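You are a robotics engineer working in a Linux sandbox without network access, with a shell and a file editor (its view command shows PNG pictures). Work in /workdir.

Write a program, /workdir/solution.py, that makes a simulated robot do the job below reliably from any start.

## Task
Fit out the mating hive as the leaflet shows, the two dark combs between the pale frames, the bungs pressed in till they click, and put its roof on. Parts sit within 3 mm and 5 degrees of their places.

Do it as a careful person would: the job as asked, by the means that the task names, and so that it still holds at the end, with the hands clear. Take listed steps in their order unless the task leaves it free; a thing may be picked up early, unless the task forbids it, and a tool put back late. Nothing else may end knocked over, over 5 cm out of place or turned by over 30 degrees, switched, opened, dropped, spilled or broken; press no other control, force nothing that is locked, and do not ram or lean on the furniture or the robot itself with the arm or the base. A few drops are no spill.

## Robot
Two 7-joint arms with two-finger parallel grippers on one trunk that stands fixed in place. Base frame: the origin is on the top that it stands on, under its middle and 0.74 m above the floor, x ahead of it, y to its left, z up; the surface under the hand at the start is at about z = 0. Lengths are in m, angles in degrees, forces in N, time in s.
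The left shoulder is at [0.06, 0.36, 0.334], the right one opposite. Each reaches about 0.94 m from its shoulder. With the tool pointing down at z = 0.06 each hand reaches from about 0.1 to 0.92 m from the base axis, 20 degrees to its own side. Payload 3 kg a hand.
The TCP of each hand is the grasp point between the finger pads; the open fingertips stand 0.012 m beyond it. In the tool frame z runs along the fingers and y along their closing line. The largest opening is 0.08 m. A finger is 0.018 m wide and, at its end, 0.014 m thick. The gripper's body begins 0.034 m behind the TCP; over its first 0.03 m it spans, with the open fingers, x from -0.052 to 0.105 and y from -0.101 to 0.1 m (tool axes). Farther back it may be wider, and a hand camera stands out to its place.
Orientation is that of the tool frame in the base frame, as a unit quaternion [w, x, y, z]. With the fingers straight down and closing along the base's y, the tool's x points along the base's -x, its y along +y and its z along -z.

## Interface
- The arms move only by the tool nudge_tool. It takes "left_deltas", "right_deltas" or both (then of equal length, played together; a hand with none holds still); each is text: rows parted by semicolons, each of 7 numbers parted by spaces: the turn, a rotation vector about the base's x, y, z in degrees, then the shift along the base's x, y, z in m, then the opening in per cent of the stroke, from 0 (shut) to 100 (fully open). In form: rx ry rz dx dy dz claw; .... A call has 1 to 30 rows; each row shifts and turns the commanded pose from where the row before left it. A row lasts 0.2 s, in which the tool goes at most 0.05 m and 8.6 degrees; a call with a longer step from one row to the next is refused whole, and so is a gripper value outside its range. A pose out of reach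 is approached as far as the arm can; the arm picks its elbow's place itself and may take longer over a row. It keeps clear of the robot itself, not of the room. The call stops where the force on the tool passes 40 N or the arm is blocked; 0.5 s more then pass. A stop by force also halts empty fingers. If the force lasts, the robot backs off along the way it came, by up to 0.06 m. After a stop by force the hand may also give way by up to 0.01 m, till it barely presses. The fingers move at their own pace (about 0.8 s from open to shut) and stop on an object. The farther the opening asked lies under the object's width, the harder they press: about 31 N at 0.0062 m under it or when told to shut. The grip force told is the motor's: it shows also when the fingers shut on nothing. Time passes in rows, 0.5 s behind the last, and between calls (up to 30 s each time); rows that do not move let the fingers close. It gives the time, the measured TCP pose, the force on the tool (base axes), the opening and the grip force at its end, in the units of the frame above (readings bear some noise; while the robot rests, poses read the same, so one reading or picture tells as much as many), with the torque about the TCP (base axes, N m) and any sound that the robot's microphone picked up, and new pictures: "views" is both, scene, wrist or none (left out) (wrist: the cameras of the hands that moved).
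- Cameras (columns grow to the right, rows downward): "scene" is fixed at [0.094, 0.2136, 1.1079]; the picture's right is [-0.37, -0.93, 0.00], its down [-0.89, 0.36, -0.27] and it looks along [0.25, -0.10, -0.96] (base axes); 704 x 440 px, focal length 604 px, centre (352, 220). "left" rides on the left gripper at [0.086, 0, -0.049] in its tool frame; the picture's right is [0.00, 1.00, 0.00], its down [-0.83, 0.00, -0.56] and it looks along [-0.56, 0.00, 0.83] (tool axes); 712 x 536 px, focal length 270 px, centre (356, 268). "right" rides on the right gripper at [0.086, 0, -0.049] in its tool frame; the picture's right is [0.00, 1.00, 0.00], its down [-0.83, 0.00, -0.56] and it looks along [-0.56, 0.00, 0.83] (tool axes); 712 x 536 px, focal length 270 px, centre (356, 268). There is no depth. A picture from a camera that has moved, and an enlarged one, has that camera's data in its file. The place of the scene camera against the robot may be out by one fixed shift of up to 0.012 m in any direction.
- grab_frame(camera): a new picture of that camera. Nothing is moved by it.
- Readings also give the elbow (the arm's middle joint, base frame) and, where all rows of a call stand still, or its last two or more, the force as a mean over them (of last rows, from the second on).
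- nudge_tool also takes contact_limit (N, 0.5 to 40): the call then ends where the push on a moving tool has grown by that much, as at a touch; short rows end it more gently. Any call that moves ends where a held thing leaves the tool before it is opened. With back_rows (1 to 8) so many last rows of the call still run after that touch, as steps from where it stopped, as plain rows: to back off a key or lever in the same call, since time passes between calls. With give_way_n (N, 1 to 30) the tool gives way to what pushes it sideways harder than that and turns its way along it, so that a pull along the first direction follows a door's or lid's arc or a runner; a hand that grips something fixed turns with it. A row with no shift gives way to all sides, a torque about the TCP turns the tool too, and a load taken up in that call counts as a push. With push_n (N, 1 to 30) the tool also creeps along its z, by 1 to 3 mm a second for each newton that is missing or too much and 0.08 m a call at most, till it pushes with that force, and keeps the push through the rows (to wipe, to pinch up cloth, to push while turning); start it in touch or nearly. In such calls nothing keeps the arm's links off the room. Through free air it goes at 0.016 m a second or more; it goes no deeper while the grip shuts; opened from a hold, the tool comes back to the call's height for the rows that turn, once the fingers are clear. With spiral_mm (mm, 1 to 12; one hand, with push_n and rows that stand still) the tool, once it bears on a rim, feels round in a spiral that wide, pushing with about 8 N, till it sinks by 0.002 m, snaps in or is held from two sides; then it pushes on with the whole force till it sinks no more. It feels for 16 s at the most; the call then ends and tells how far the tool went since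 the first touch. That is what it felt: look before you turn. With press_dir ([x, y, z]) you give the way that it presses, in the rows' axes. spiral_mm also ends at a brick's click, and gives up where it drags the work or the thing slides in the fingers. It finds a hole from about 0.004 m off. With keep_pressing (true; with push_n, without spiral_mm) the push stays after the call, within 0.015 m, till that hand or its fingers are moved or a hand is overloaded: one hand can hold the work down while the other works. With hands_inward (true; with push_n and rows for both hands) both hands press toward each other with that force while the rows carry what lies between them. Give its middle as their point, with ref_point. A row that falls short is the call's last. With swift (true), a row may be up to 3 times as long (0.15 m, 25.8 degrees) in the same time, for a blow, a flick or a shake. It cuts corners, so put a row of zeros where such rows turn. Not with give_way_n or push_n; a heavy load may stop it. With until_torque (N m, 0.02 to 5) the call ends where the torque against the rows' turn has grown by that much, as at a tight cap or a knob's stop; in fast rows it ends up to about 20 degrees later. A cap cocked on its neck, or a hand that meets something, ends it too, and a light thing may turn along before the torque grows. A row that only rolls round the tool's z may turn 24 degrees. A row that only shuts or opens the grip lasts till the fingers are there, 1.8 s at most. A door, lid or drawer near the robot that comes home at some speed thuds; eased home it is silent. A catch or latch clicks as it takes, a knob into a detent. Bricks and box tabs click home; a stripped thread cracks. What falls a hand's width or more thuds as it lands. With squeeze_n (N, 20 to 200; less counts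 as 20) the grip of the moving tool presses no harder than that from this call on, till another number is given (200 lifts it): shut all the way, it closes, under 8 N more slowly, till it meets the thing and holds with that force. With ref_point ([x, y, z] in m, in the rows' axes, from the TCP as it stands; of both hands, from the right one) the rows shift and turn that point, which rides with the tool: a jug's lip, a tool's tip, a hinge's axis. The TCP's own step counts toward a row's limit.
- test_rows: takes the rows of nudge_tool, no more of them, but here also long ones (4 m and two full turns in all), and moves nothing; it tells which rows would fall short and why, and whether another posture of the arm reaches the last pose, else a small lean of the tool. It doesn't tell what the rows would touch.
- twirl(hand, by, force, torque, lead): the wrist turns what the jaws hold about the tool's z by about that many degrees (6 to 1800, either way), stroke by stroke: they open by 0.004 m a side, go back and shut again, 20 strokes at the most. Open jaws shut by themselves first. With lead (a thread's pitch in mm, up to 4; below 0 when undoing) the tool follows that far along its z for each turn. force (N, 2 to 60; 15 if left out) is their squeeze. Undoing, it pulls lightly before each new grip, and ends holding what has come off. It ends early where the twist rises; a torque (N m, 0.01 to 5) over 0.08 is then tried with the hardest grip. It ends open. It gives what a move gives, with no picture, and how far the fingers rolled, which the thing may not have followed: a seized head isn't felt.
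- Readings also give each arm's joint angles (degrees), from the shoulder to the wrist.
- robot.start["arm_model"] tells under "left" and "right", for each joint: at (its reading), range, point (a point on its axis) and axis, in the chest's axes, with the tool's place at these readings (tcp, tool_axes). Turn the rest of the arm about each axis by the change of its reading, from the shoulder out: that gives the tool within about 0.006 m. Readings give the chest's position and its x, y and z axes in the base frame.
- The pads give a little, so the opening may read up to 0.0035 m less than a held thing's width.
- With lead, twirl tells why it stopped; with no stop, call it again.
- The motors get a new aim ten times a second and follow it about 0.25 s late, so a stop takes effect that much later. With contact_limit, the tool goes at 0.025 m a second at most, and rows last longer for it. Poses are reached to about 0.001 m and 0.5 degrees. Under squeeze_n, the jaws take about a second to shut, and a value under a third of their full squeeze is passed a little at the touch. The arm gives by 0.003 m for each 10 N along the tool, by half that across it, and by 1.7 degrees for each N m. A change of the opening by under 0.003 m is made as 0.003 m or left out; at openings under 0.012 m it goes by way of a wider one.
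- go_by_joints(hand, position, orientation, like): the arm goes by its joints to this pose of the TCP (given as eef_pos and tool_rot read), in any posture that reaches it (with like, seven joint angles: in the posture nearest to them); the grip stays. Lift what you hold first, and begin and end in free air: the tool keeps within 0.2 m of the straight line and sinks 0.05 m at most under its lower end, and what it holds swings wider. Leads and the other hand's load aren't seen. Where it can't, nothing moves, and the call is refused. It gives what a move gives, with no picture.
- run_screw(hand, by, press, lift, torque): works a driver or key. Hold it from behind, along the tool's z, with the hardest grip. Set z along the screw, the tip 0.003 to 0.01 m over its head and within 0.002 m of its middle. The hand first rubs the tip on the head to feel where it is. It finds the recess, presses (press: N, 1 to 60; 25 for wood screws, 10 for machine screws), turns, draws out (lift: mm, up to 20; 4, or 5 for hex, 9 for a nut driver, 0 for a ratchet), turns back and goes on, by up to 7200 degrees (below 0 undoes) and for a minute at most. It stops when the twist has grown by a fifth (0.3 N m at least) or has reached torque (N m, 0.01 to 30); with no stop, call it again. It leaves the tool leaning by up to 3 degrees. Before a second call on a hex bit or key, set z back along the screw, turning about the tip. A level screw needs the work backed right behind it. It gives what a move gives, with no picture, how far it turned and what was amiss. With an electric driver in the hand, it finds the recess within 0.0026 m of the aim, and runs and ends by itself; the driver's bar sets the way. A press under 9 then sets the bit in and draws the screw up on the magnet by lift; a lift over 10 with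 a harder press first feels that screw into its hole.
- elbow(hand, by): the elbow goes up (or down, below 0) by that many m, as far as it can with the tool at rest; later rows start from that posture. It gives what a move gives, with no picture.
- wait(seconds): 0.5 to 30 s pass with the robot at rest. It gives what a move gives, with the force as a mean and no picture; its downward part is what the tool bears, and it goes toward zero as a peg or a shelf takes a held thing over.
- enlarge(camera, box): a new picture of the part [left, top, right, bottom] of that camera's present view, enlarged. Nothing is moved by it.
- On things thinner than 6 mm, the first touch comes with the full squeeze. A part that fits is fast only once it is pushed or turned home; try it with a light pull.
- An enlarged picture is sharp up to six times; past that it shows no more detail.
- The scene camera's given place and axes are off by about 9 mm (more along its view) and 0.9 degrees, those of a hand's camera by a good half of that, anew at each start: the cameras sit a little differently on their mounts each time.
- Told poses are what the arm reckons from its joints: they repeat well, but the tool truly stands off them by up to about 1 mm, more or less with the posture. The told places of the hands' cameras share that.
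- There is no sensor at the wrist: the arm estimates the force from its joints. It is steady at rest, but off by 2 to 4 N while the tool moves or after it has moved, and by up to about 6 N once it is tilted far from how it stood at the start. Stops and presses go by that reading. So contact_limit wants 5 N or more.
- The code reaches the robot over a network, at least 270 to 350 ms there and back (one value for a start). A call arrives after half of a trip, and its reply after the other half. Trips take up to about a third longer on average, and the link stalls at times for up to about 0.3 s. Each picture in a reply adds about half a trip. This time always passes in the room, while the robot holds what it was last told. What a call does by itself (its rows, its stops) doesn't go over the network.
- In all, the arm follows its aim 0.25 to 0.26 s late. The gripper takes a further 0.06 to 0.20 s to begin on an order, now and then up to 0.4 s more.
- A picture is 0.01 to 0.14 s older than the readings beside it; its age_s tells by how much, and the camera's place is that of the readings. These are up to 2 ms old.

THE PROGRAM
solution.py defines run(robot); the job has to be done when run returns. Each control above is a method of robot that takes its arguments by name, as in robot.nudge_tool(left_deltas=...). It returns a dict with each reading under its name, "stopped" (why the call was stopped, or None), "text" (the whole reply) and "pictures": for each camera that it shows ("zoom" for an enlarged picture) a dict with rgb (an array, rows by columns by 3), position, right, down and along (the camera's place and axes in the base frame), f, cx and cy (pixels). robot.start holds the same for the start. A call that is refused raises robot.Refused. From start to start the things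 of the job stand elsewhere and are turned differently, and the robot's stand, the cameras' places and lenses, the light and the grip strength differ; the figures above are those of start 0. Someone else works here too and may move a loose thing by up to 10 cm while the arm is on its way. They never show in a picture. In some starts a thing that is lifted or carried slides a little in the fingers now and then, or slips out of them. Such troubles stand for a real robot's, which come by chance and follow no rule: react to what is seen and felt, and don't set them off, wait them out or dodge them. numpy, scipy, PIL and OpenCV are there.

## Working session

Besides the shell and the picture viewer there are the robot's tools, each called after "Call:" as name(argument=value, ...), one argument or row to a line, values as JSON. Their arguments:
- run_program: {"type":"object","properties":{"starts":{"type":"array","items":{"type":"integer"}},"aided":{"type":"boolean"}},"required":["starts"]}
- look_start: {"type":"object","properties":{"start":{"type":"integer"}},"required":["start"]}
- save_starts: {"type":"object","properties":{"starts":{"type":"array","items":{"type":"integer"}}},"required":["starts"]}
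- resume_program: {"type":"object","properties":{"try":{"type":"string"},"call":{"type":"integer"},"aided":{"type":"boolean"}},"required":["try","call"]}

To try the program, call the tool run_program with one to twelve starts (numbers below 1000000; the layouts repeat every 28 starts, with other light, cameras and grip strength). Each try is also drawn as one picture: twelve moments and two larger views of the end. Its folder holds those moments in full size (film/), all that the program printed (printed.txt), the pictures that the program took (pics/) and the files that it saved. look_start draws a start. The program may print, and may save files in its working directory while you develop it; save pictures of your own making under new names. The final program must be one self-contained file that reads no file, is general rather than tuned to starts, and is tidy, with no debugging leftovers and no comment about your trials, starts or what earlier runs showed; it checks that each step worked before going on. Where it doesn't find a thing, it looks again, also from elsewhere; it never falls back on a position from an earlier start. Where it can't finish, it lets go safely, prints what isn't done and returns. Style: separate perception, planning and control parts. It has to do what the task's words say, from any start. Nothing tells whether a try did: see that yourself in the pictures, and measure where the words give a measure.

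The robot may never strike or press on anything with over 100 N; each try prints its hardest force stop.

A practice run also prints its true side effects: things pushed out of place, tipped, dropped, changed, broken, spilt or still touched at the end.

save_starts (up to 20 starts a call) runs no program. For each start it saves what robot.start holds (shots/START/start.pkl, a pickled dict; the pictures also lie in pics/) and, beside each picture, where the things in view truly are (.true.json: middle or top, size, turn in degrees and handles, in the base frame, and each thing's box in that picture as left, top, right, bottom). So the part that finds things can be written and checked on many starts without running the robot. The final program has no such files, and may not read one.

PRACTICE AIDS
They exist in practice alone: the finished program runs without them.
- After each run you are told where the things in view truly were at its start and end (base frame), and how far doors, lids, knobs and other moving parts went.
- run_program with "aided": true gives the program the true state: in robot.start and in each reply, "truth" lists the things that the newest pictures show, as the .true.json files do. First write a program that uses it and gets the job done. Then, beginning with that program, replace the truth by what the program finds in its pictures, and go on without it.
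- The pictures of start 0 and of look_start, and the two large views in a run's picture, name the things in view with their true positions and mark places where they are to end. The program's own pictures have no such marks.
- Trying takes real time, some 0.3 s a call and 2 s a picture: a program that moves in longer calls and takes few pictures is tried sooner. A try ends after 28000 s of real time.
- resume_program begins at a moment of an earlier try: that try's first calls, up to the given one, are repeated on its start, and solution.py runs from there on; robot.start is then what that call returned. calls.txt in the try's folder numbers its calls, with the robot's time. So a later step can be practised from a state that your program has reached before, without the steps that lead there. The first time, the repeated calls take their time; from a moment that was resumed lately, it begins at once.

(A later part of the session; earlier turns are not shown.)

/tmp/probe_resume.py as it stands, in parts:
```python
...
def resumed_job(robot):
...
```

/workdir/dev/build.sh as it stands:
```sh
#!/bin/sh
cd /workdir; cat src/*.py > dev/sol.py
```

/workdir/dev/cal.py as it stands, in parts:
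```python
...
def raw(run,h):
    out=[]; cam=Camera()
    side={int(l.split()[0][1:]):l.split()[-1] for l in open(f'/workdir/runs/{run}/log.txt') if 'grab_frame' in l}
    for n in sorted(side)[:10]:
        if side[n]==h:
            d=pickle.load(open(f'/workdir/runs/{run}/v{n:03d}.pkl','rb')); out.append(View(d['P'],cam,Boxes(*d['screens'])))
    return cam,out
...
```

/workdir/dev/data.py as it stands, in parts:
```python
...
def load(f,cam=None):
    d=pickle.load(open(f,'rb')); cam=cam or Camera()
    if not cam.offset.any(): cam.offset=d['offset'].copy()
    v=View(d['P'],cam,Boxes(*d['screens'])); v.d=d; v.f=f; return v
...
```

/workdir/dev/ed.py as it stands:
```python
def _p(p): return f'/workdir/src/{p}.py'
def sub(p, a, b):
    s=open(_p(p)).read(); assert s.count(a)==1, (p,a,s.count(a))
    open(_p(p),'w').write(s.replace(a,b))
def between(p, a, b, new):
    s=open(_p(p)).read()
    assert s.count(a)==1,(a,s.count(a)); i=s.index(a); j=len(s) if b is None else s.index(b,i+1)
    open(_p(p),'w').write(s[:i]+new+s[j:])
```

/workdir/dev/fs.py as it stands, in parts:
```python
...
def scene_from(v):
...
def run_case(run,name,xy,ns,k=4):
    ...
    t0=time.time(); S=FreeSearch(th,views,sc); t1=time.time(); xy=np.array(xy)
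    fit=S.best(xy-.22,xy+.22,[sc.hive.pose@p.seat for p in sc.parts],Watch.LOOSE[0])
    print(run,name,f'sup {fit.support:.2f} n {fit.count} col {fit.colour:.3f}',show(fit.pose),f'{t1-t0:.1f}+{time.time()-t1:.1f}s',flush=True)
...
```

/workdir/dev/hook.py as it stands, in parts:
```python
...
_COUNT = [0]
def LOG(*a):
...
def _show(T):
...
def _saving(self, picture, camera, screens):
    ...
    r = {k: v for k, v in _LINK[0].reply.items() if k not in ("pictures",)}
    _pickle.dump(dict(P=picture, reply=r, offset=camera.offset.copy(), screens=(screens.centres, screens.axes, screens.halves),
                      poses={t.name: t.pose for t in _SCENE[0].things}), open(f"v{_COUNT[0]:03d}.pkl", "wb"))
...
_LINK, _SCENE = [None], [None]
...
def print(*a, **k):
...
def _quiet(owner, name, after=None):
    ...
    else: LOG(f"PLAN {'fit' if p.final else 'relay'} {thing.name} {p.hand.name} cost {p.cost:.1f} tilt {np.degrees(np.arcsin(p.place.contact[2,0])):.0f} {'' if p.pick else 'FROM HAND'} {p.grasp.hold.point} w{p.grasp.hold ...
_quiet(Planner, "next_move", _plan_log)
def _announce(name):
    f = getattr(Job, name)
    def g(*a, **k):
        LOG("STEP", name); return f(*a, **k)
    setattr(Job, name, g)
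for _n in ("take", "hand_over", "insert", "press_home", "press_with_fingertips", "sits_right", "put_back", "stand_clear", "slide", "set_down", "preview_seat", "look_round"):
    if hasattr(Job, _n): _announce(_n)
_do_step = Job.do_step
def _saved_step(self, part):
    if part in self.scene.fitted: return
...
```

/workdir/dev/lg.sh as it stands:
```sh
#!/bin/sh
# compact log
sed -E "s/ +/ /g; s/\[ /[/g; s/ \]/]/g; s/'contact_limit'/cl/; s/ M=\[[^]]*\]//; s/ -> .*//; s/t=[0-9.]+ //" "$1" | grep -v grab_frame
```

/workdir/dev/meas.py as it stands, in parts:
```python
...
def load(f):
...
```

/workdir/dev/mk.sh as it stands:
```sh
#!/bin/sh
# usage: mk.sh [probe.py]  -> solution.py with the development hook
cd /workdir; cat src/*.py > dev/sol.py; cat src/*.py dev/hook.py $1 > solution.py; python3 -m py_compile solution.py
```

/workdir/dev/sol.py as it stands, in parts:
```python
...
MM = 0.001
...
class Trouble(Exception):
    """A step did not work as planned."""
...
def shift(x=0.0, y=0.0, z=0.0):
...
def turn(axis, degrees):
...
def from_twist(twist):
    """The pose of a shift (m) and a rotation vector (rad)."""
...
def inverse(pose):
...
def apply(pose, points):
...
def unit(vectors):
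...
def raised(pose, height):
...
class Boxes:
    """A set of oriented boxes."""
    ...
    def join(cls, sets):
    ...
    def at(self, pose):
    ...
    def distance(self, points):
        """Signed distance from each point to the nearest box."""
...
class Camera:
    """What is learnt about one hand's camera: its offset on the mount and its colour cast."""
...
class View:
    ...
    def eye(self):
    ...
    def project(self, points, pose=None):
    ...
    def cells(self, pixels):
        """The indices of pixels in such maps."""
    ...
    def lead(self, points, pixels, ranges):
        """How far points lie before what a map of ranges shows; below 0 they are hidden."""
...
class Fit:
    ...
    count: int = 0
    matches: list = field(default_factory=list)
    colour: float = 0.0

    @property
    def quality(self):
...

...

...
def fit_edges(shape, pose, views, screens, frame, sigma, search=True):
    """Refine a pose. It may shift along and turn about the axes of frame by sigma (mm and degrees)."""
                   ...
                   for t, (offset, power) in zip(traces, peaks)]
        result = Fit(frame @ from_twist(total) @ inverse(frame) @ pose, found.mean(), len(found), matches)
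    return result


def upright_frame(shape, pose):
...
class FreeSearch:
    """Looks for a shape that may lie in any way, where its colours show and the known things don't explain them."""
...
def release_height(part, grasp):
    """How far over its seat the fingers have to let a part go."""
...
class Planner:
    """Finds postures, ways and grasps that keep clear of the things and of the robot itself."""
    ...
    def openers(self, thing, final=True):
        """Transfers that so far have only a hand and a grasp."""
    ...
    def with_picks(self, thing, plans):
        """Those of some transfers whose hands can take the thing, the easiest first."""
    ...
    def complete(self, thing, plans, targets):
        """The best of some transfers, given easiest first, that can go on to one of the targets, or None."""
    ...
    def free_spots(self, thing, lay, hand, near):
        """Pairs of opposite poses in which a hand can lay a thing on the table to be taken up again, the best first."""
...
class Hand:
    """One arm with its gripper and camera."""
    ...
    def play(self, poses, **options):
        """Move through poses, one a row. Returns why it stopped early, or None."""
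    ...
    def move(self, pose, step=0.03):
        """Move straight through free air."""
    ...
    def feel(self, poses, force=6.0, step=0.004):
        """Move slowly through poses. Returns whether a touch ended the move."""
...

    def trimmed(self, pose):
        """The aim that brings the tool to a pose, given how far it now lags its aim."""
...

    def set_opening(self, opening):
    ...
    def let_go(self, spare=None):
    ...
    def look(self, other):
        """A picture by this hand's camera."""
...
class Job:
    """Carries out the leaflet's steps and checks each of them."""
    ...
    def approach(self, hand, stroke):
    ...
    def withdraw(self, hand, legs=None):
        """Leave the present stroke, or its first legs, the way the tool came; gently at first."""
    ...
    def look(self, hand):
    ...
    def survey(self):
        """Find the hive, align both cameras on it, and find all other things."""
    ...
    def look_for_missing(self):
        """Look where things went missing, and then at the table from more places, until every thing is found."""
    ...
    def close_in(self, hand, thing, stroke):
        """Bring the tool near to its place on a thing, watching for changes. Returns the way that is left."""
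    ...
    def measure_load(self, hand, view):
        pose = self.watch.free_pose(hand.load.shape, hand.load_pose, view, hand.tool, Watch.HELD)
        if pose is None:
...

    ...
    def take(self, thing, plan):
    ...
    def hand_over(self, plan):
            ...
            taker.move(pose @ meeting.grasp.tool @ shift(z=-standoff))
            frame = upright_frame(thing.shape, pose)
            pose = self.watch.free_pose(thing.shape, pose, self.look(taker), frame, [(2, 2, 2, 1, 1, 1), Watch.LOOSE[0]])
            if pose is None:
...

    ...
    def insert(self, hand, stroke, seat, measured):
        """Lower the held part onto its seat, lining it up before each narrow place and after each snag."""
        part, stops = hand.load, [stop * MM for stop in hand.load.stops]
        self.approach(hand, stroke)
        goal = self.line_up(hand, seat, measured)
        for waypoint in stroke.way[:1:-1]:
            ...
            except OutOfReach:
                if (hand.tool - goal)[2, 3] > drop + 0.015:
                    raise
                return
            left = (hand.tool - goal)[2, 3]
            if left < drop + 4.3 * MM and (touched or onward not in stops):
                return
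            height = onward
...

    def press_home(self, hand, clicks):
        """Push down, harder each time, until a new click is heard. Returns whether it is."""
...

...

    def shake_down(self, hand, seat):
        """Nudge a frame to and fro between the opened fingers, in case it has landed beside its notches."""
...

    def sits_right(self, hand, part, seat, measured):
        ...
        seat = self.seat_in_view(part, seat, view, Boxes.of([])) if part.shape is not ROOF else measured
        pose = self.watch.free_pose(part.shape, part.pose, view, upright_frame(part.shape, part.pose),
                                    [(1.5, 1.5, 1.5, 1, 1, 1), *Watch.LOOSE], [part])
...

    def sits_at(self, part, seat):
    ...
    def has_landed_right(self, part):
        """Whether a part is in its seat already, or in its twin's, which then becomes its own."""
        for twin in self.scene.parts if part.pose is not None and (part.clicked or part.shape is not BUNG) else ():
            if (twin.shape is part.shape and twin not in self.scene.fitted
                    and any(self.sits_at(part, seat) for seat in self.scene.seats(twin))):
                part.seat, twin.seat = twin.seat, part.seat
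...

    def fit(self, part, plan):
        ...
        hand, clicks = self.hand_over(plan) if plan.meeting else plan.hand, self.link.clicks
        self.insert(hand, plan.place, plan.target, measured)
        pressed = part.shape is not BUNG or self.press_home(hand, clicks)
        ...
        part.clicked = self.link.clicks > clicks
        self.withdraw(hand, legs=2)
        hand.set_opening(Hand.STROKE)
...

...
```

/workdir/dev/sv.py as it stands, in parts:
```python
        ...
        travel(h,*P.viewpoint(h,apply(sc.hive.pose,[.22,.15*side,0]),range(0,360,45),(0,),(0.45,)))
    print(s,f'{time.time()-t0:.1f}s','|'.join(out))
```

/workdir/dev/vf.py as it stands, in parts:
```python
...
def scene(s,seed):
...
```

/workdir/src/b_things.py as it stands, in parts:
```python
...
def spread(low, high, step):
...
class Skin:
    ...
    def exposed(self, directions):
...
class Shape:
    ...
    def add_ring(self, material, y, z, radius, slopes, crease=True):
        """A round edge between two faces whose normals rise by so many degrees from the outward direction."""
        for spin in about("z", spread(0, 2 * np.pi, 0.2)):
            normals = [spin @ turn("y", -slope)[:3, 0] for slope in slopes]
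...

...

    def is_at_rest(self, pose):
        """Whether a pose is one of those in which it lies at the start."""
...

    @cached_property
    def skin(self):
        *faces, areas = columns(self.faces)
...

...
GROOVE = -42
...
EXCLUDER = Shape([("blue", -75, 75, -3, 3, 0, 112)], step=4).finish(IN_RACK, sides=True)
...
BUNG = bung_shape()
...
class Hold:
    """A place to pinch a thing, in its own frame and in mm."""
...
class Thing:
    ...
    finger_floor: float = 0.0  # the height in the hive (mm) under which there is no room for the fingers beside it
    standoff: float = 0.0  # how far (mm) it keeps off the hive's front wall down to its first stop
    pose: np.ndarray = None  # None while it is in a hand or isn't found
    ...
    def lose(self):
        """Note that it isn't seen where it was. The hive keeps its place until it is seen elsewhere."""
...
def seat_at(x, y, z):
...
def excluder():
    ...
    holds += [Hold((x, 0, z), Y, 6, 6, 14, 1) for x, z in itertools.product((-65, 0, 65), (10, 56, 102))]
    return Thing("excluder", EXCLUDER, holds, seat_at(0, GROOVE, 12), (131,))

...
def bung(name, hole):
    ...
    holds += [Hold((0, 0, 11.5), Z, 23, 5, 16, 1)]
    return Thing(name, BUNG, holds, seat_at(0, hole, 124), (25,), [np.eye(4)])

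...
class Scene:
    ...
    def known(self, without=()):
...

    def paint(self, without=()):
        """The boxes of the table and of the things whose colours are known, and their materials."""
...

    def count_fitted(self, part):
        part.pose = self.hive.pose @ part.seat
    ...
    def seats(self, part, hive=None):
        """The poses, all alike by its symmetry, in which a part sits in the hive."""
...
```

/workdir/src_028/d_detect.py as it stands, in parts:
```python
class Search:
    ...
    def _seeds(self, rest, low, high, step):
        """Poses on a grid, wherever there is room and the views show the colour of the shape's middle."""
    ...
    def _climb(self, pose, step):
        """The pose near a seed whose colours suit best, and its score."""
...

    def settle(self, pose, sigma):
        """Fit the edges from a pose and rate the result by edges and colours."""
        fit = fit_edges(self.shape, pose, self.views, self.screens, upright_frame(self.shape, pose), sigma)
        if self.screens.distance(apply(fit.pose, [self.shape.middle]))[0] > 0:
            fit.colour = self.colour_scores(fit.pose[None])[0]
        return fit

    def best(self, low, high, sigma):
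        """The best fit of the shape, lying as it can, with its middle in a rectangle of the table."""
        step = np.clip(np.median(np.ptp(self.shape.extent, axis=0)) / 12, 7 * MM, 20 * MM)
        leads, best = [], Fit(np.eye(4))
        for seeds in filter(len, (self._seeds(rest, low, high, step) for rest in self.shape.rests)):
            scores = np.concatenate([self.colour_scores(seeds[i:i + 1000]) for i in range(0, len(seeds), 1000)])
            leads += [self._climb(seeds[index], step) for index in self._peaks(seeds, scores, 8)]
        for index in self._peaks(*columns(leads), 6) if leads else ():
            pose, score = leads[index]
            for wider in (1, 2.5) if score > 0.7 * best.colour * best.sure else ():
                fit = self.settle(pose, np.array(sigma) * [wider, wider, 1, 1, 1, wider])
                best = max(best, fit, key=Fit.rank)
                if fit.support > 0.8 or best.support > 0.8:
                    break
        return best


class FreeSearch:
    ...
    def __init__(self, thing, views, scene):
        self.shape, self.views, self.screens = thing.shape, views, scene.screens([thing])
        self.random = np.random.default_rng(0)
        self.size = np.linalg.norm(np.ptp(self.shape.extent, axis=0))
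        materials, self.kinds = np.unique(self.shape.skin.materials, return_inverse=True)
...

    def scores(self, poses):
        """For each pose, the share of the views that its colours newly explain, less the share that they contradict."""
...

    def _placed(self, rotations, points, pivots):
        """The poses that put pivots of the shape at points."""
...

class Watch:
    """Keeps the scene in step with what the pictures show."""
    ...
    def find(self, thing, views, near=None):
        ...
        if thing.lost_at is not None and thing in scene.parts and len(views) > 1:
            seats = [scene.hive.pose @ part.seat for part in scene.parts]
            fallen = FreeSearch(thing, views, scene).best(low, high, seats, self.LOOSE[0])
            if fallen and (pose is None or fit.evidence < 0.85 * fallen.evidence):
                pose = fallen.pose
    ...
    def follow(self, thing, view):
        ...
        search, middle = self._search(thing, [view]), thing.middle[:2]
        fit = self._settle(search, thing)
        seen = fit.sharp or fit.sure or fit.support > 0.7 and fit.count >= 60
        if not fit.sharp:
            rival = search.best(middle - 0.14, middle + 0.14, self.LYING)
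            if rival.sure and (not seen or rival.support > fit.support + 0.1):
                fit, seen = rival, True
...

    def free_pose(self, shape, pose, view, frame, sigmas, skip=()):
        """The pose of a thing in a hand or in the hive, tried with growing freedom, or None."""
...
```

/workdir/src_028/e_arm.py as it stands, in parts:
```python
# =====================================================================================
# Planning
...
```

```bash
cd /workdir/dev; cat > /tmp/e1.py <<'E'
from ed import *
sub('b_things','spread(0, 2 * np.pi, 0.2)','spread(0, 2 * np.pi, 0.14)')
# --- half turns with the same outline
sub('b_things','''    @cached_property
    def skin(self):''','''    def half_turns(self, pose):
        """The poses that fill the same outline as this one but differ from it."""
        axes = "xyz" if self.symmetry == 1 else "x"
        return [pose @ shift(*self.middle) @ turn(axis, 180) @ shift(*-self.middle) for axis in axes]

    @cached_property
    def skin(self):''')
# --- distinct evidence
sub('c_vision','''    matches: list = field(default_factory=list)
    colour: float = 0.0
''','''    matches: list = field(default_factory=list)
    detail: float = 0.0  # the patches of picture in which an edge is explained, less twice those in which one is missed
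    colour: float = 0.0
''')
sub('c_vision','''        result = Fit(frame @ from_twist(total) @ inverse(frame) @ pose, found.mean(), len(found), matches)
''','''        patches = np.vstack([np.c_[np.rint(match[2] / 5), np.full(len(match[2]), i)] for i, match in enumerate(matches)])
        detail = len(np.unique(patches[found > 0.5], axis=0)) - 2 * len(np.unique(patches[found <= 0.5], axis=0))
        result = Fit(frame @ from_twist(total) @ inverse(frame) @ pose, found.mean(), len(found), matches, detail)
''')
between('d_detect','    def scores(self, poses):','    def _placed(self','''    def _tally(self, poses):
        """For each pose, the share of the views that it fills, and how much better than before it explains that."""
        skin, rotations, places = self.shape.skin, poses[:, :3, :3], poses[:, None, :3, 3]
        world = skin.points @ rotations.transpose(0, 2, 1) + places
        filled, gained = 1e-9, -0.3 * len(self.views) * np.clip(-world[..., 2] / 0.01, 0, 1).sum(1)
        for view, ranges, gains in zip(self.views, self.ranges, self.gains):
            eyes, pixels = ((view.eye - places) @ rotations)[:, 0] - self.shape.middle, view.project(world)
            weights = np.maximum(unit(eyes) @ skin.normals.T, 0) * skin.exposed(unit(eyes))
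            weights *= (view.lead(world, pixels, ranges) > -3 * MM) * 0.12 / np.maximum((eyes ** 2).sum(1), 0.08)[:, None]
            filled, gained = filled + weights.sum(1), gained + (weights * gains[(*view.cells(pixels), self.kinds)]).sum(1)
        return filled, gained

    def scores(self, poses):
        return self._tally(poses)[1]

''')
between('d_detect','''    def settle(self, pose, sigma):
        fit = fit_edges(self.shape, pose, self.views, self.screens, upright_frame(self.shape, pose), sigma)
        fit.colour = self.scores''','class Watch:','''    def settle(self, pose, sigma):
        fit = fit_edges(self.shape, pose, self.views, self.screens, upright_frame(self.shape, pose), sigma)
        filled, gained = self._tally(fit.pose[None])
        fit.colour = gained[0] / filled[0]
        return fit

    def best(self, low, high, seats, sigma):
        """The best fit of the shape over a rectangle of the table or in one of its seats, or None."""
        poses = self._climb(self._best_of(self._seeds(low, high), 50), (30, 25, 20, 15))
        poses = self._climb(self._best_of(poses, 12), (20, 15, 10, 7, 5))
        flipped = [self._placed(pose[:3, :3] @ self.FLIPS, apply(pose, self.shape.middle), self.shape.middle)
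                   for pose in self._best_of(poses, 2)]
        poses = self._climb(self._best_of(np.vstack([poses, *flipped]), 24), (15, 10, 7, 5, 4, 3, 2))
        poses = self._best_of(poses, 12)
        scores = self.scores(poses)
        fits = [self.settle(pose, sigma) for pose in poses[scores >= min(0.6 * scores[0], scores[0])]]
        fits += [self.settle(pose, sigma) for pose in self.shape.half_turns(max(fits, key=lambda f: f.detail).pose)]
        fits = [fit for fit in fits if fit.support > 0.68 and fit.colour > 0.12
                and self.solids.distance(apply(fit.pose, self.shape.skin.points)).min() > -5 * MM]
        fits += [fit for fit in (self.settle(seat, sigma) for seat in seats) if fit.support > 0.8]
        return max((fit for fit in fits if fit.count >= 40), key=lambda fit: fit.detail, default=None)


''')
sub('d_detect','''        self.random = np.random.default_rng(0)
        self.size =''','''        self.random, self.solids = np.random.default_rng(0), scene.solids([thing])
        self.size =''')
sub('b_things','''    def paint(self, without=()):''','''    def solids(self, without=()):
        """What nothing can reach into."""
        return Boxes.join([self.TABLE] + [thing.shape.screens.at(thing.pose) for thing in self.known(without)])

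    def paint(self, without=()):''')
sub('d_detect','''seats = [scene.hive.pose @ part.seat for part in scene.parts]''','''seats = [scene.hive.pose @ twin.seat for twin in scene.twins(thing)]''')
sub('d_detect','''if fallen and (pose is None or fit.evidence < 0.85 * fallen.evidence):''','''if fallen and (pose is None or fit.detail < 0.85 * fallen.detail):''')
sub('b_things','''    def count_fitted(self, part):''','''    def twins(self, part):
        """The parts of the same shape that are still to be fitted, itself among them."""
        return [twin for twin in self.parts if twin.shape is part.shape and twin not in self.fitted]

    def count_fitted(self, part):''')
sub('h_job','''        for twin in self.scene.parts if part.pose is not None and (part.clicked or part.shape is not BUNG) else ():
            if (twin.shape is part.shape and twin not in self.scene.fitted
                    and any(self.sits_at(part, seat) for seat in self.scene.seats(twin))):''','''        for twin in self.scene.twins(part) if part.pose is not None and (part.clicked or part.shape is not BUNG) else ():
            if any(self.sits_at(part, seat) for seat in self.scene.seats(twin)):''')
sub('d_detect','''        fit = self._settle(search, thing)
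        seen = fit.sharp''','''        fit = self._settle(search, thing)
        if fit.support < 0.92 and not thing.shape.is_at_rest(thing.pose):
            rivals = [search.settle(pose, self.STANDING) for pose in thing.shape.half_turns(fit.pose)]
            fit = max([fit] + [rival for rival in rivals if rival.support > fit.support + 0.07], key=lambda f: f.detail)
        seen = fit.sharp''')
between('d_detect','    def free_pose(self','# =======','''    def free_pose(self, shape, guesses, view, frame, sigmas, skip=()):
        """The pose of a thing in a hand or in the hive, tried from some guesses with growing freedom, or None."""
        best, screens = Fit(guesses[0]), self.scene.screens(skip)
        for sigma in sigmas:
            fit = max((fit_edges(shape, guess, [view], screens, frame, sigma) for guess in guesses),
                      key=lambda fit: fit.support)
            best = fit if fit.support > best.support + 0.08 else best
            if best.support > 0.8:
                break
        return best.pose if best.clear else None


''')
s=open('/workdir/src/d_detect.py').read(); print(s[-420:])
sub('h_job','hand.load.shape, hand.load_pose, view','hand.load.shape, [hand.load_pose], view')
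sub('h_job','''            frame = upright_frame(thing.shape, pose)
            pose = self.watch.free_pose(thing.shape, pose, self.look(taker), frame, [(2, 2, 2, 1, 1, 1), Watch.LOOSE[0]])''','''            pose = self.watch.free_pose(thing.shape, [pose], self.look(taker), upright_frame(thing.shape, pose),
                                        [(2, 2, 2, 1, 1, 1), Watch.LOOSE[0]])''')
sub('h_job','part.shape, part.pose, view, upright_frame','part.shape, [part.pose, seat], view, upright_frame')
E
./py /tmp/e1.py; tail -8 ../src_028/d_detect.py; head -5 ../src/e_arm.py
```

```text
        for sigma in sigmas:
            fit = fit_edges(shape, pose, [view], self.scene.screens(skip), frame, sigma)
            best = fit if fit.support > best.support + 0.05 else best
            if best.support > 0.8:
                break
        return best.pose if best.clear else None


# =====================================================================================
# Planning
# =====================================================================================

class Arm:Traceback (most recent call last):
  File "/tmp/e1.py", line 91, in <module>
    between('d_detect','    def free_pose(self','# =======','''    def free_pose(self, shape, guesses, view, frame, sigmas, skip=()):
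    ~~~~~~~^^^^^^^^^^^^^^^^^^^^^^^^^^^^^^^^^^^^^^^^^^^^^^^^^^^^^^^^^^^^^^^^^^^^^^^^^^^^^^^^^^^^^^^^^^^^^^^^^^^^^^^^^^^^^^^^^^^^^^^^^^
            """The pose of a thing in a hand or in the hive, tried from some guesses with growing freedom, or None."""
            ^^^^^^^^^^^^^^^^^^^^^^^^^^^^^^^^^^^^^^^^^^^^^^^^^^^^^^^^^^^^^^^^^^^^^^^^^^^^^^^^^^^^^^^^^^^^^^^^^^^^^^^^^^
    ...<9 lines>...
    
    
    ''')
    ^^^^
  File "/workdir/dev/ed.py", line 7, in between
    assert s.count(a)==1,(a,s.count(a)); i=s.index(a); j=len(s) if b is None else s.index(b,i+1)
                                                                                  ~~~~~~~^^^^^^^
ValueError: substring not found
```

```bash
cd /workdir/dev; python3 - <<'E'
s=open('/tmp/e1.py').read(); i=s.index("between('d_detect','    def free_pose")
open('/tmp/e2.py','w').write("from ed import *\n"+s[i:].replace("'# =======',","None,"))
E
./py /tmp/e2.py >/dev/null; cat > /tmp/e1.py <<'E'
from ed import *
sub('b_things','''    standoff: float = 0.0 ''','''    slack: float = 4.3  # how far (mm) over its seat a touch counts as having arrived
    standoff: float = 0.0 ''')
sub('b_things','seat_at(0, hole, 124), (25,), [np.eye(4)])','seat_at(0, hole, 124), (25,), [np.eye(4)], slack=10)')
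sub('h_job','if left < drop + 4.3 * MM and (touched or onward not in stops):\n                return','if left < drop + part.slack * MM and (touched or onward not in stops):\n                return left')
sub('h_job','''                if (hand.tool - goal)[2, 3] > drop + 0.015:
                    raise
                return
''','''                if (hand.tool - goal)[2, 3] > drop + 0.015:
                    raise
                return (hand.tool - goal)[2, 3]
''')
sub('h_job','''lining it up before each narrow place and after each snag."""''','''lining it up before each narrow place and after each snag.

        Returns how far over its seat it has stopped.
        """''')
between('h_job','    def press_home(self','    def shake_down(self','''    def press_home(self, hand, height, clicks):
        """Feel round for the hole if the bung stands on its rim, and push it down, harder each time, until it clicks."""
        if height > 3.5 * MM:
            hand.spiral(5 * MM, 12.0)
        for force in (24.0, 36.0):
            if self.link.clicks == clicks:
                hand.feel([raised(hand.tool, -(5 + 0.35 * force) * MM)], force, 1.5 * MM)
        if self.link.clicks == clicks:
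            raise Trouble(f"the {hand.load.name} doesn't click")
        hand.load.clicked = True

''')
between('h_job','        self.insert(hand, plan.place, plan.target, measured)','        self.withdraw(hand, legs=2)','''        height = self.insert(hand, plan.place, plan.target, measured)
        if part.shape is BUNG:
            self.press_home(hand, height, clicks)
        drop = release_height(part, hand.grasp)
        part.pose = raised(hand.load_pose, -drop)
        hand.let_go(2.5 * MM)
        if drop:
            self.shake_down(hand, plan.target)
''')
sub('g_control','''    def trimmed(self, pose):''','''    def spiral(self, width, force):
        """Press down and feel round until the load sinks into a hole."""
        self.play([self.aim], push_n=force, spiral_mm=width / MM, press_dir=[0, 0, -1])
        self.aim = self.tool

    def trimmed(self, pose):''')
E
./py /tmp/e1.py; sh build.sh; sed -i 's/\[sc.hive.pose@p.seat for p in sc.parts\]/[sc.hive.pose@p.seat for p in sc.twins(th)]/' fs.py
cat > fcases.py <<'E'
# FreeSearch on every look_round of some runs: fcases.py RUN...
from fs import *
import re,sol
for run in sys.argv[1:]:
    L=open(f'/workdir/runs/{run}/log.txt').read().split('\n'); ns=[]; part=''; seen=0
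    for l in L:
        if l.startswith('===='): part=l[5:].split(' (')[0]
        if l.startswith('STEP look_round'): ns=[]
        m=re.match(r'#(\d+) .*grab_frame',l)
        if m: ns.append(int(m[1]))
        if l.startswith('  free '):
            fs=[f'/workdir/runs/{run}/v{n:03d}.pkl' for n in ns]
            if not all(map(os.path.exists,fs)) or seen>5: continue
            seen+=1; cams={}; views=[load(f,cams.setdefault(pickle.load(open(f,'rb'))['offset'].tobytes(),Camera())) for f in fs]
            sc=scene_from(views[-1]); shape=getattr(sol,l.split()[1]); th=next((t for t in sc.parts if t.shape is shape and t.pose is None),None)
            if th is None: continue
            v=views[0]; c=v.eye+v.pose[:3,2]*(0.05-v.eye[2])/v.pose[2,2]
            t0=time.time(); fit=FreeSearch(th,views,sc).best(c[:2]-.22,c[:2]+.22,[sc.hive.pose@p.seat for p in sc.twins(th)],Watch.LOOSE[0])
            old=re.sub(' +',' ',l[7:]).split(' mid')[0]
            print(run[4:],ns[0],len(ns),old,'\n      ->',fit and f'sup {fit.support:.2f} n {fit.count} det {fit.detail} col {fit.colour:.2f} mid {apply(fit.pose,shape.middle).round(3)} z {fit.pose[:3,2].round(2)} x {fit.pose[:3,0].round(2)}',f'{time.time()-t0:.1f}s',flush=True)
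E
./py fcases.py 028_start182 028_start183 028_start191 028_start195 028_start174 028_start177
```

```text
start182 116 4 FEEDER sup=0.95 col=0.09 n=931 [370.7 147.4 61.9] [ -93.12 10.82 -110.4 ] 
      -> sup 0.96 n 870 det 407 col 0.61 mid [0.42  0.13  0.059] z [-0.94  0.34  0.06] x [0.34 0.92 0.19] 5.5s
start182 140 4 FEEDER sup=0.90 col=0.09 n=986 [312.8 151. 29.9] [72.63 0.16 89.78] 
      -> sup 0.98 n 658 det 383 col 0.65 mid [0.363 0.151 0.045] z [-0.96  0.01 -0.29] x [-0.01 -1.    0.  ] 4.9s
start182 148 4 BUNG sup=0.78 col=0.03 n=140 [303.5 192.9 32.1] [-147.1 -0.88 -75.48] 
      -> sup 0.81 n 124 det 15 col 0.38 mid [0.312 0.197 0.019] z [-0.34 -0.29 -0.9 ] x [-0.11 -0.93  0.34] 3.9s
start182 165 4 FEEDER sup=0.89 col=0.09 n=802 [312.7 150.9 29.9] [73. 0.32 89.71] 
      -> sup 0.94 n 638 det 323 col 0.66 mid [0.363 0.151 0.045] z [-0.96  0.   -0.29] x [ 0.  1. -0.] 4.7s
start182 180 4 FEEDER sup=0.99 col=0.09 n=649 [413.1 150.4 60.5] [-106.91 0.04 89.72] 
      -> sup 0.99 n 649 det 365 col 0.66 mid [0.363 0.151 0.045] z [-0.96  0.   -0.29] x [ 0.  1. -0.] 4.7s
start182 188 4 FEEDER sup=0.95 col=0.09 n=772 [312.6 150.4 30. ] [-73.17 -0.2 -90.12] 
      -> sup 0.98 n 607 det 322 col 0.67 mid [0.363 0.15  0.045] z [-0.96  0.   -0.29] x [ 0.  1. -0.] 4.8s
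start183 58 3 GATE sup=0.97 col=0.05 n=308 [ 78.4 -247.3 4.4] [ -8.63 82.4 -10.51] 
      -> sup 0.97 n 307 det 67 col 0.49 mid [ 0.128 -0.249  0.011] z [ 0.99 -0.02  0.15] x [ 0.15 -0.01 -0.99] 3.2s
start183 65 5 GATE sup=0.98 col=0.05 n=392 [ 79.1 -247.1 3.2] [11.58 80.69 10.33] 
      -> sup 0.98 n 391 det 92 col 0.55 mid [ 0.128 -0.248  0.011] z [ 0.99 -0.03  0.15] x [ 0.15  0.01 -0.99] 5.1s
start183 78 5 GATE sup=0.97 col=0.05 n=388 [ 78.8 -247.1 3.2] [ 9.35 82.53 7.83] 
      -> sup 0.98 n 362 det 88 col 0.55 mid [ 0.128 -0.249  0.011] z [ 0.99 -0.03  0.15] x [ 0.15 -0.04 -0.99] 4.8s
start191 93 4 EXCLUDER sup=0.99 col=0.20 n=682 [ 561.1 -329.6 2.9] [ 89.48 -0.13 -170.94] 
      -> sup 0.99 n 682 det 298 col 0.68 mid [ 0.552 -0.274  0.003] z [ 0.16 -0.99 -0.01] x [ 0.99  0.16 -0.01] 4.1s
start191 101 4 EXCLUDER sup=0.97 col=0.22 n=724 [ 560.9 -329.6 4.3] [ 90.99 -0.15 -170.93] 
      -> sup 0.97 n 724 det 260 col 0.68 mid [ 0.552 -0.274  0.003] z [ 0.16 -0.99  0.02] x [ 0.99  0.16 -0.  ] 4.2s
start191 109 4 EXCLUDER sup=0.97 col=0.21 n=724 [ 543.2 -218.9 2.2] [88.84 0.23 9.07] 
      -> sup 0.97 n 724 det 260 col 0.68 mid [ 0.552 -0.274  0.003] z [ 0.16 -0.99  0.02] x [-0.99 -0.16  0.  ] 4.0s
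start195 82 3 GATE none 1.5s 
      -> sup 0.92 n 138 det 33 col 0.15 mid [ 0.188 -0.251  0.063] z [-0. -0.  1.] x [1.   0.01 0.  ] 2.9s
start195 82 4 GATE sup=0.74 col=0.01 n=282 [ 396.5 -365.2 76.9] [-93.05 0.93 1.05] 
      -> sup 0.92 n 151 det 37 col 0.12 mid [ 0.189 -0.251  0.063] z [-0.01 -0.    1.  ] x [1.   0.01 0.01] 3.6s
start195 90 4 GATE sup=0.76 col=0.00 n=335 [ 395.7 -324.6 102.7] [-171.83 -0.36 -177.62] 
      -> sup 0.90 n 69 det 19 col 0.06 mid [ 0.188 -0.25   0.064] z [-0.01  0.    1.  ] x [1.   0.01 0.01] 4.2s
start195 121 4 GATE none 2.0s 
      -> sup 0.91 n 98 det 35 col 0.18 mid [ 0.189 -0.25   0.063] z [-0.02  0.01  1.  ] x [1.   0.01 0.02] 4.0s
start195 121 5 GATE sup=0.98 col=0.00 n=73 [727.4 -43.3 91.9] [ 157.35 -36.07 -138.94] 
      -> sup 0.88 n 107 det 33 col 0.15 mid [ 0.189 -0.25   0.063] z [-0.02  0.01  1.  ] x [1.   0.01 0.02] 5.1s
start174 51 4 GATE sup=0.96 col=0.18 n=598 [ 536.8 -205.7 1.7] [ -2.68 -75.31 94.98] 
      -> sup 0.96 n 599 det 168 col 0.66 mid [ 0.539 -0.254  0.014] z [ 0.04 -0.97  0.26] x [-0.02  0.26  0.97] 4.1s
start177 106 3 GATE none 1.8s 
      -> sup 0.87 n 134 det 39 col 0.23 mid [ 0.19  -0.25   0.063] z [-0.01  0.    1.  ] x [ 1.   -0.01  0.01] 2.5s
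start177 106 4 GATE sup=0.87 col=0.00 n=134 [ 190.7 -249.9 13.1] [-0.16 -0.34 -0.31] 
      -> sup 0.87 n 134 det 39 col 0.23 mid [ 0.19  -0.25   0.063] z [-0.01  0.    1.  ] x [ 1.   -0.01  0.01] 3.6s
start177 295 4 CROWN sup=0.98 col=0.19 n=1011 [ 206.1 -678.1 3. ] [-0.01 -0.12 7.41] 
      -> sup 0.98 n 1123 det 543 col 0.67 mid [ 0.206 -0.678  0.006] z [-0. -0.  1.] x [0.99 0.13 0.  ] 4.9s
start177 362 4 BUNG none 2.4s 
      -> sup 0.69 n 249 det 2 col 0.63 mid [ 0.276 -0.328  0.143] z [-0.29 -0.13  0.95] x [-0.05  0.99  0.12] 3.7s
start177 362 5 BUNG sup=0.71 col=0.13 n=238 [ 274. -327.8 128.4] [ 1.25 -2.23 -0.15] 
      -> sup 0.69 n 297 det -38 col 0.62 mid [ 0.276 -0.328  0.142] z [-0.43 -0.28  0.86] x [0.79 0.34 0.51] 4.3s
start177 383 4 BUNG none 2.1s 
      -> sup 0.85 n 239 det 44 col 0.60 mid [ 0.275 -0.329  0.143] z [-0.39  0.05  0.92] x [-0.5   0.83 -0.25] 3.6s
```

```bash
cd /workdir; cat > /tmp/x1.py <<'E'
_lu=Job.line_up
def _off(self,hand,seat,measured):
    g=_lu(self,hand,seat,measured)
    return shift(0.003,-0.002,0)@g if hand.load.name=='first bung' else g
Job.line_up=_off
_ph=Job.press_home
def _ph2(self,hand,height,clicks):
    LOG('HEIGHT',height*1000); return _ph(self,hand,0.005,clicks)
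Job.press_home=_ph2
_sp=Hand.spiral
def _sp2(self,*a):
    _sp(self,*a); LOG(self.link.reply['text'])
Hand.spiral=_sp2
def run(robot):
    job=resumed_job(robot); job.scene.parts.pop(); job.run()
E
sh dev/resume.sh 028_start184 08 /tmp/x1.py
```

```text
call 301
```

Call:
resume_program(
  try="028_start184",
  call=301,
)

```text
start 184: the program ran to its end; ended at 697 s after 51 calls; force stops 0; side effects: none; picture: runs/029_start184/film.png
truly, at the start (base frame, m): foundation frame middle [0.547, 0.427, 0.058], turned -110.0 degrees; comb frame middle [0.52, 0.352, 0.058], turned -110.0 degrees; comb frame middle [0.506, 0.315, 0.058], turned -110.0 degrees; foundation frame middle [0.533, 0.39, 0.058], turned -110.0 degrees; queen excluder middle [0.493, 0.277, 0.064], turned -110.0 degrees; entrance gate middle [0.469, -0.018, 0.012], turned -13.0 degrees; syrup feeder middle [0.548, -0.038, 0.053], turned 170.0 degrees; crown board middle [0.269, -0.227, 0.013], turned 0.0 degrees; hive roof middle [0.511, -0.348, 0.032], turned -90.0 degrees; cork bung middle [0.373, 0.231, 0.012], turned -69.0 degrees; cork bung middle [0.264, 0.353, 0.012], turned -93.0 degrees; mating hive middle [0.308, 0.0, 0.069], turned -90.0 degrees; leaflet middle [0.734, 0.0, 0.133], turned -90.0 degrees; frame rack middle [0.513, 0.333, 0.014], turned -110.0 degrees
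truly, at the end (base frame, m): foundation frame middle [0.327, 0.091, 0.074], turned 90.0 degrees; comb frame middle [0.328, 0.055, 0.074], turned -90.0 degrees; entrance gate middle [0.232, -0.001, 0.062], turned -90.0 degrees; syrup feeder middle [0.327, -0.079, 0.065], turned 90.0 degrees; crown board middle [0.326, 0.0, 0.138], turned 90.0 degrees; hive roof middle [0.511, -0.348, 0.032], turned -90.0 degrees; cork bung middle [0.327, 0.075, 0.138], turned 171.0 degrees; cork bung middle [0.326, -0.075, 0.138], turned -66.0 degrees; frame rack middle [0.513, 0.333, 0.014], turned -110.0 degrees
The hive is fitted out.
```

```bash
cd /workdir; sh dev/lg.sh runs/029_start184/log.txt | cut -c1-330 | awk '/STEP insert/,/sits_right/' | grep -v "^left_\|^right_\|^chest"
```

```text
STEP insert
#314 go_by l n=1 p=[380.6 444.7 414.] F=[0.2 -1.1 -0.6] w=79.8 
#315 go_by r n=1 p=[325.6 -74.9 270.3] F=[1.1 -0.7 -1.8] w=32.0 
 fit BUNG s=2 sup=0.91 n=47 d=[-0.48 0.34 0.2] r=[0.12 0.2 -0.]
 fit CROWN s=1.5 sup=0.90 n=192 d=[0.94 -1.12 1.64] r=[0.08 0.04 -0.]
#317 nudge r n=1 p=[329.9 -78. 270.] F=[0.8 -1.2 -2.1] w=32.0 
#318 nudge r n=7 p=[329.6 -77.8 173.1] F=[1.1 -0.2 -0.5] w=32.0 
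 fit BUNG s=2 sup=0.96 n=47 d=[-0.28 0.28 0.32] r=[0.05 0.14 0.]
 fit CROWN s=1.5 sup=0.87 n=175 d=[0.74 -0.82 2.21] r=[0.03 0. -0.02]
#320 nudge r n=12 {cl: 8.0} p=[329.8 -78.4 156.1] F=[1. -1.3 0.3] w=32.0 stopped in row 12 (right hand): TOUCH 
HEIGHT 7.541305144072003
STEP press_home
#321 nudge r n=1 {'push_n': 12.0, 'spiral_mm': 5.0, 'press_dir': [0, 0, -1]} p=[326. -76.5 150.2] F=[-0.1 -0.3 0.] w=32.0 stopped in row 1 (right hand): it sank and bears again, or is held from two sides 
t: 634.0
right joints allow a turn about the tool's z of: [240.0, -80.0]
the right tool went since the first touch: [-0.0038, 0.002, -0.0058]
stopped in row 1 (right hand): it sank and bears again, or is held from two sides; the commanded pose is now the measured one
#322 nudge r n=9 {cl: 24.0} p=[326.1 -76.2 149.2] F=[-0.7 -0.5 -2.7] w=32.0 stopped in row 7 (right hand): TOUCH ['heard: snap']
#323 nudge r n=1 p=[326. -76.2 149.5] F=[0.3 0.4 -1.2] w=37.0 
#324 nudge r n=3 p=[325.9 -76.6 173.3] F=[1.2 -0.5 -2.] w=37.0 
#325 nudge r n=4 p=[326.1 -76.9 271.9] F=[1. -0.6 -1.2] w=37.0 
#326 nudge r n=1 p=[326.1 -76.8 271.4] F=[1. -0.5 -1.3] w=80.0 
STEP sits_right
STEP insert
#338 go_by r n=1 p=[326.2 75.4 269.7] F=[1.2 -0.3 -1.3] w=32.0 ['LIKE [57. -2. 1. 131. 0. 51. -61.] GOT [49. -2. 9. 131. 0. 51. -62.]']
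 fit BUNG s=2 sup=0.92 n=48 d=[-0.92 -0.33 0.05] r=[0.11 0.16 0.]
 fit CROWN s=1.5 sup=0.90 n=143 d=[0.98 -1.01 1.39] r=[-0.01 0.06 -0.27]
#340 nudge r n=1 p=[327. 72.7 271.4] F=[0.5 0.1 0.3] w=32.0 
#341 nudge r n=7 p=[327.1 73.1 172.5] F=[1.6 0.2 -1.3] w=32.0 
 fit BUNG s=2 sup=0.89 n=48 d=[-0.01 -0.06 -0.09] r=[0.02 -0.06 0.]
 fit CROWN s=1.5 sup=0.76 n=111 d=[1.27 -1.04 2.51] r=[0.02 0.05 -0.15]
#343 nudge r n=12 {cl: 8.0} p=[327.1 73.5 150.1] F=[1.1 0. 0.1] w=32.0 
#344 nudge r n=2 {cl: 8.0} p=[327.3 73.8 148.7] F=[1.1 0.4 1.5] w=32.0 stopped in row 2 (right hand): TOUCH 
HEIGHT 1.3908404915288497
STEP press_home
#345 nudge r n=1 {'push_n': 12.0, 'spiral_mm': 5.0, 'press_dir': [0, 0, -1]} p=[326.3 76. 148.8] F=[1.6 -2.3 -0.2] w=32.0 stopped in row 1 (right hand): it sank and bears again, or is held from two sides 
t: 685.0
right joints allow a turn about the tool's z of: [180.0, -190.0]
the right tool went since the first touch: [-0.0014, 0.0022, 0.0002]
stopped in row 1 (right hand): it sank and bears again, or is held from two sides; the commanded pose is now the measured one
#346 nudge r n=9 {cl: 24.0} p=[326.5 75.6 147.8] F=[2.6 -4.5 -1.6] w=32.0 stopped in row 9 (right hand): TOUCH ['heard: snap']
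#347 nudge r n=1 p=[326.1 76.7 147.9] F=[1.3 -1.7 -0.6] w=37.0 
#348 nudge r n=3 p=[325.6 76. 171.1] F=[0.5 0.7 -0.8] w=37.0 
#349 nudge r n=4 p=[325.6 75.7 270.4] F=[1.5 -0.3 -1.3] w=37.0 
#350 nudge r n=1 p=[325.6 75.8 270.] F=[1.5 -0.3 -1.4] w=80.0 
STEP sits_right
```

```bash
cd /workdir; cat > /tmp/e1.py <<'E'
from ed import *
sub('b_things','''    return Thing("excluder", EXCLUDER, holds, seat_at(0, GROOVE, 12), (131,))''','''    holds += [Hold((x * 58.7, 0, 56 + z * 39.7), unit(x * X - z * Z), 64, 3, 14, 2, tilts=(0,))
              for x, z in itertools.product((-1, 1), repeat=2)]
    pads = [(x, 0, z) for x, z in itertools.product((0, -40, 40), (56, 30, 82))]
    return Thing("excluder", EXCLUDER, holds, seat_at(0, GROOVE, 12), (131,), pads=pads)''')
E
dev/py /tmp/e1.py; python3 - <<'E'
s=open('/workdir/dev/hook.py').read()
s=s.replace('''_pickle.dump(dict(P=picture,''','''picture = {**picture, "rgb": cv2.imencode(".jpg", picture["rgb"], [cv2.IMWRITE_JPEG_QUALITY, 97, cv2.IMWRITE_JPEG_SAMPLING_FACTOR, cv2.IMWRITE_JPEG_SAMPLING_FACTOR_444])[1]}
    _pickle.dump(dict(P=picture,''')
s=s.replace('''_quiet(Planner, "next_move", _plan_log)''','''_quiet(Planner, "next_move", _plan_log)
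_next_move = Planner.next_move
def _kept_move(self, part):
    sc = self.scene
    _pickle.dump(dict(poses={t.name: t.pose for t in sc.things}, centre=sc.centre, fitted=[t.name for t in sc.fitted], call=_COUNT[0], part=part.name, seats={t.name: t.seat for t in sc.parts},
                      reply={k: v for k, v in _LINK[0].reply.items() if k != 'pictures'}, held=[(h.load.name, h.load.holds.index(h.grasp.hold), h.grasp.tool) if h.load else None for h in self.hands],
                      hands=[(h.camera.offset, h.camera.table_colour, h.mount, h.aim, h.opening) for h in self.hands]), open(f"state_{_COUNT[0]:04d}.pkl", "wb"))
    if part.pose is not None and not part.shape.is_at_rest(part.pose): LOG(f"LIES {part.name} #{_COUNT[0]} mid {(part.middle*1000).round()} up {part.pose[2,:3].round(2)}")
    return _next_move(self, part)
Planner.next_move = _kept_move''')
open('/workdir/dev/hook.py','w').write(s)
s=open('/workdir/dev/data.py').read()
s=s.replace("    if not cam.offset.any()","    if d['P']['rgb'].ndim<3: d['P']['rgb']=cv2.imdecode(d['P']['rgb'],1)\n    if not cam.offset.any()")
open('/workdir/dev/data.py','w').write(s)
E
cat > /tmp/p1.py <<'E'

def run(robot):
    job = Job(robot); job.survey(); sc, pl, ex = job.scene, job.planner, job.scene.excluder
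    picks = pl.with_picks(ex, [p for p in pl.openers(ex, final=False) if p.grasp.hold.fits and p.grasp.cost < 0.1])
    flat = shift(z=0.003) @ turn("x", 90)
    for pair in pl.free_spots(ex, flat, picks[0].hand, np.array([0.5, 0, 0]))[:40]:
        ups = [p @ shift(y=-0.003) @ turn("x", -90) @ shift(y=-0.003) for p in pair]
        ups = [raised(u, -u[2, 3]) for u in ups]
        plan = pl.complete(ex, picks[:8], ups)
        if plan: break
    job.take(ex, plan); hand = plan.hand
    job.approach(hand, plan.place)
    goal = plan.target @ hand.grasp.tool
    hand.move(raised(goal, 0.01)); hand.feel([raised(goal, -0.002)], step=MM)
    hand.let_go(0.012)
    way = -plan.target[:3, 1]
    hand.move(shift(*0.03 * way) @ hand.aim, 0.01); hand.move(raised(hand.aim, 0.12)); hand.stroke = None
    ex.lost_at, ex.pose = plan.target[:3, 3] + 0.056 * way, None
    job.look_for_missing()
    LOG("flat at", _show(ex.pose))
    for k in range(3):
        picks = pl.with_picks(ex, pl.openers(ex, final=False))
        LOG(len(picks), "picks")
        plan = picks[min(2 * k, len(picks) - 1)]; hand = plan.hand
        hand.set_opening(plan.grasp.opening); job.approach(hand, plan.pick)
        near, contact = job.close_in(hand, ex, plan.pick)
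        hand.feel([hand.trimmed(near), hand.trimmed(contact)])
        job.look(hand)
        if k == 1:
            for w in (66, 63, 60, 57): hand.set_opening(w * MM)
        hand.set_opening(0.0); hand.play([hand.aim] * 5); job.look(hand)
        if hand.width > 0.02:
            for dz in (0.01, 0.03, 0.06):
                hand.move(raised(hand.aim, dz), 0.008); job.look(hand)
            hand.move(raised(hand.aim, -0.098), 0.008)
        hand.set_opening(0.08); job.withdraw(hand)
        ex.lose(); job.look_for_missing()
E
sh dev/mk.sh /tmp/p1.py
```

```text
(no output)
```

Call:
run_program(
  starts=[2,23],
)

```text
start 2: the program ran to its end; ended at 260 s after 117 calls; force stops 0; side effects: none; picture: runs/030_start2/film.png
truly, at the start (base frame, m): foundation frame middle [0.51, 0.376, 0.058], turned -96.0 degrees; comb frame middle [0.501, 0.297, 0.058], turned -96.0 degrees; comb frame middle [0.497, 0.257, 0.058], turned -96.0 degrees; foundation frame middle [0.506, 0.337, 0.058], turned -96.0 degrees; queen excluder middle [0.492, 0.217, 0.064], turned -96.0 degrees; entrance gate middle [0.307, 0.498, 0.004], turned 114.0 degrees; syrup feeder middle [0.503, 0.057, 0.053], turned 24.0 degrees; crown board middle [0.264, -0.298, 0.013], turned -172.0 degrees; hive roof middle [0.518, -0.289, 0.032], turned -86.0 degrees; cork bung middle [0.282, 0.248, 0.012], turned -65.0 degrees; cork bung middle [0.363, 0.339, 0.012], turned -121.0 degrees; leaflet middle [0.734, 0.0, 0.133], turned -90.0 degrees; frame rack middle [0.499, 0.277, 0.014], turned -96.0 degrees; mating hive middle [0.308, 0.0, 0.069], turned -90.0 degrees
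truly, at the end (base frame, m): foundation frame middle [0.51, 0.376, 0.058], turned -96.0 degrees; comb frame middle [0.501, 0.297, 0.058], turned -96.0 degrees; comb frame middle [0.497, 0.257, 0.058], turned -96.0 degrees; foundation frame middle [0.506, 0.337, 0.058], turned -96.0 degrees; queen excluder middle [0.573, 0.616, 0.003], turned -89.0 degrees; entrance gate middle [0.307, 0.498, 0.004], turned 114.0 degrees; syrup feeder middle [0.503, 0.057, 0.053], turned 24.0 degrees; crown board middle [0.264, -0.298, 0.013], turned -172.0 degrees; hive roof middle [0.518, -0.289, 0.032], turned -86.0 degrees; cork bung middle [0.282, 0.248, 0.012], turned -65.0 degrees; cork bung middle [0.363, 0.339, 0.012], turned -121.0 degrees; frame rack middle [0.499, 0.277, 0.014], turned -96.0 degrees

start 23: the program ran to its end; ended at 266 s after 118 calls; force stops 0; side effects: none; picture: runs/030_start23/film.png
truly, at the start (base frame, m): foundation frame middle [0.523, 0.196, 0.058], turned -92.0 degrees; comb frame middle [0.52, 0.116, 0.058], turned -92.0 degrees; comb frame middle [0.519, 0.076, 0.058], turned -92.0 degrees; foundation frame middle [0.522, 0.156, 0.058], turned -92.0 degrees; queen excluder middle [0.518, 0.036, 0.064], turned -92.0 degrees; entrance gate middle [0.483, -0.177, 0.004], turned 173.0 degrees; syrup feeder middle [0.231, 0.036, 0.053], turned -52.0 degrees; crown board middle [0.233, -0.519, 0.013], turned -171.0 degrees; hive roof middle [0.527, -0.492, 0.032], turned -90.0 degrees; cork bung middle [0.36, 0.072, 0.012], turned 55.0 degrees; cork bung middle [0.336, 0.183, 0.012], turned -105.0 degrees; leaflet middle [0.732, -0.151, 0.133], turned -89.0 degrees; frame rack middle [0.52, 0.096, 0.014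], turned -92.0 degrees; mating hive middle [0.308, -0.2, 0.069], turned -90.0 degrees
truly, at the end (base frame, m): foundation frame middle [0.523, 0.196, 0.058], turned -92.0 degrees; comb frame middle [0.52, 0.116, 0.058], turned -92.0 degrees; comb frame middle [0.519, 0.076, 0.058], turned -92.0 degrees; foundation frame middle [0.522, 0.156, 0.058], turned -92.0 degrees; queen excluder middle [0.456, 0.424, 0.003], turned -85.0 degrees; entrance gate middle [0.483, -0.177, 0.004], turned 173.0 degrees; syrup feeder middle [0.231, 0.036, 0.053], turned -52.0 degrees; crown board middle [0.233, -0.519, 0.013], turned -171.0 degrees; hive roof middle [0.527, -0.492, 0.032], turned -90.0 degrees; cork bung middle [0.36, 0.072, 0.012], turned 55.0 degrees; cork bung middle [0.336, 0.183, 0.012], turned -105.0 degrees; frame rack middle [0.52, 0.096, 0.014], turned -92.0 degrees
```

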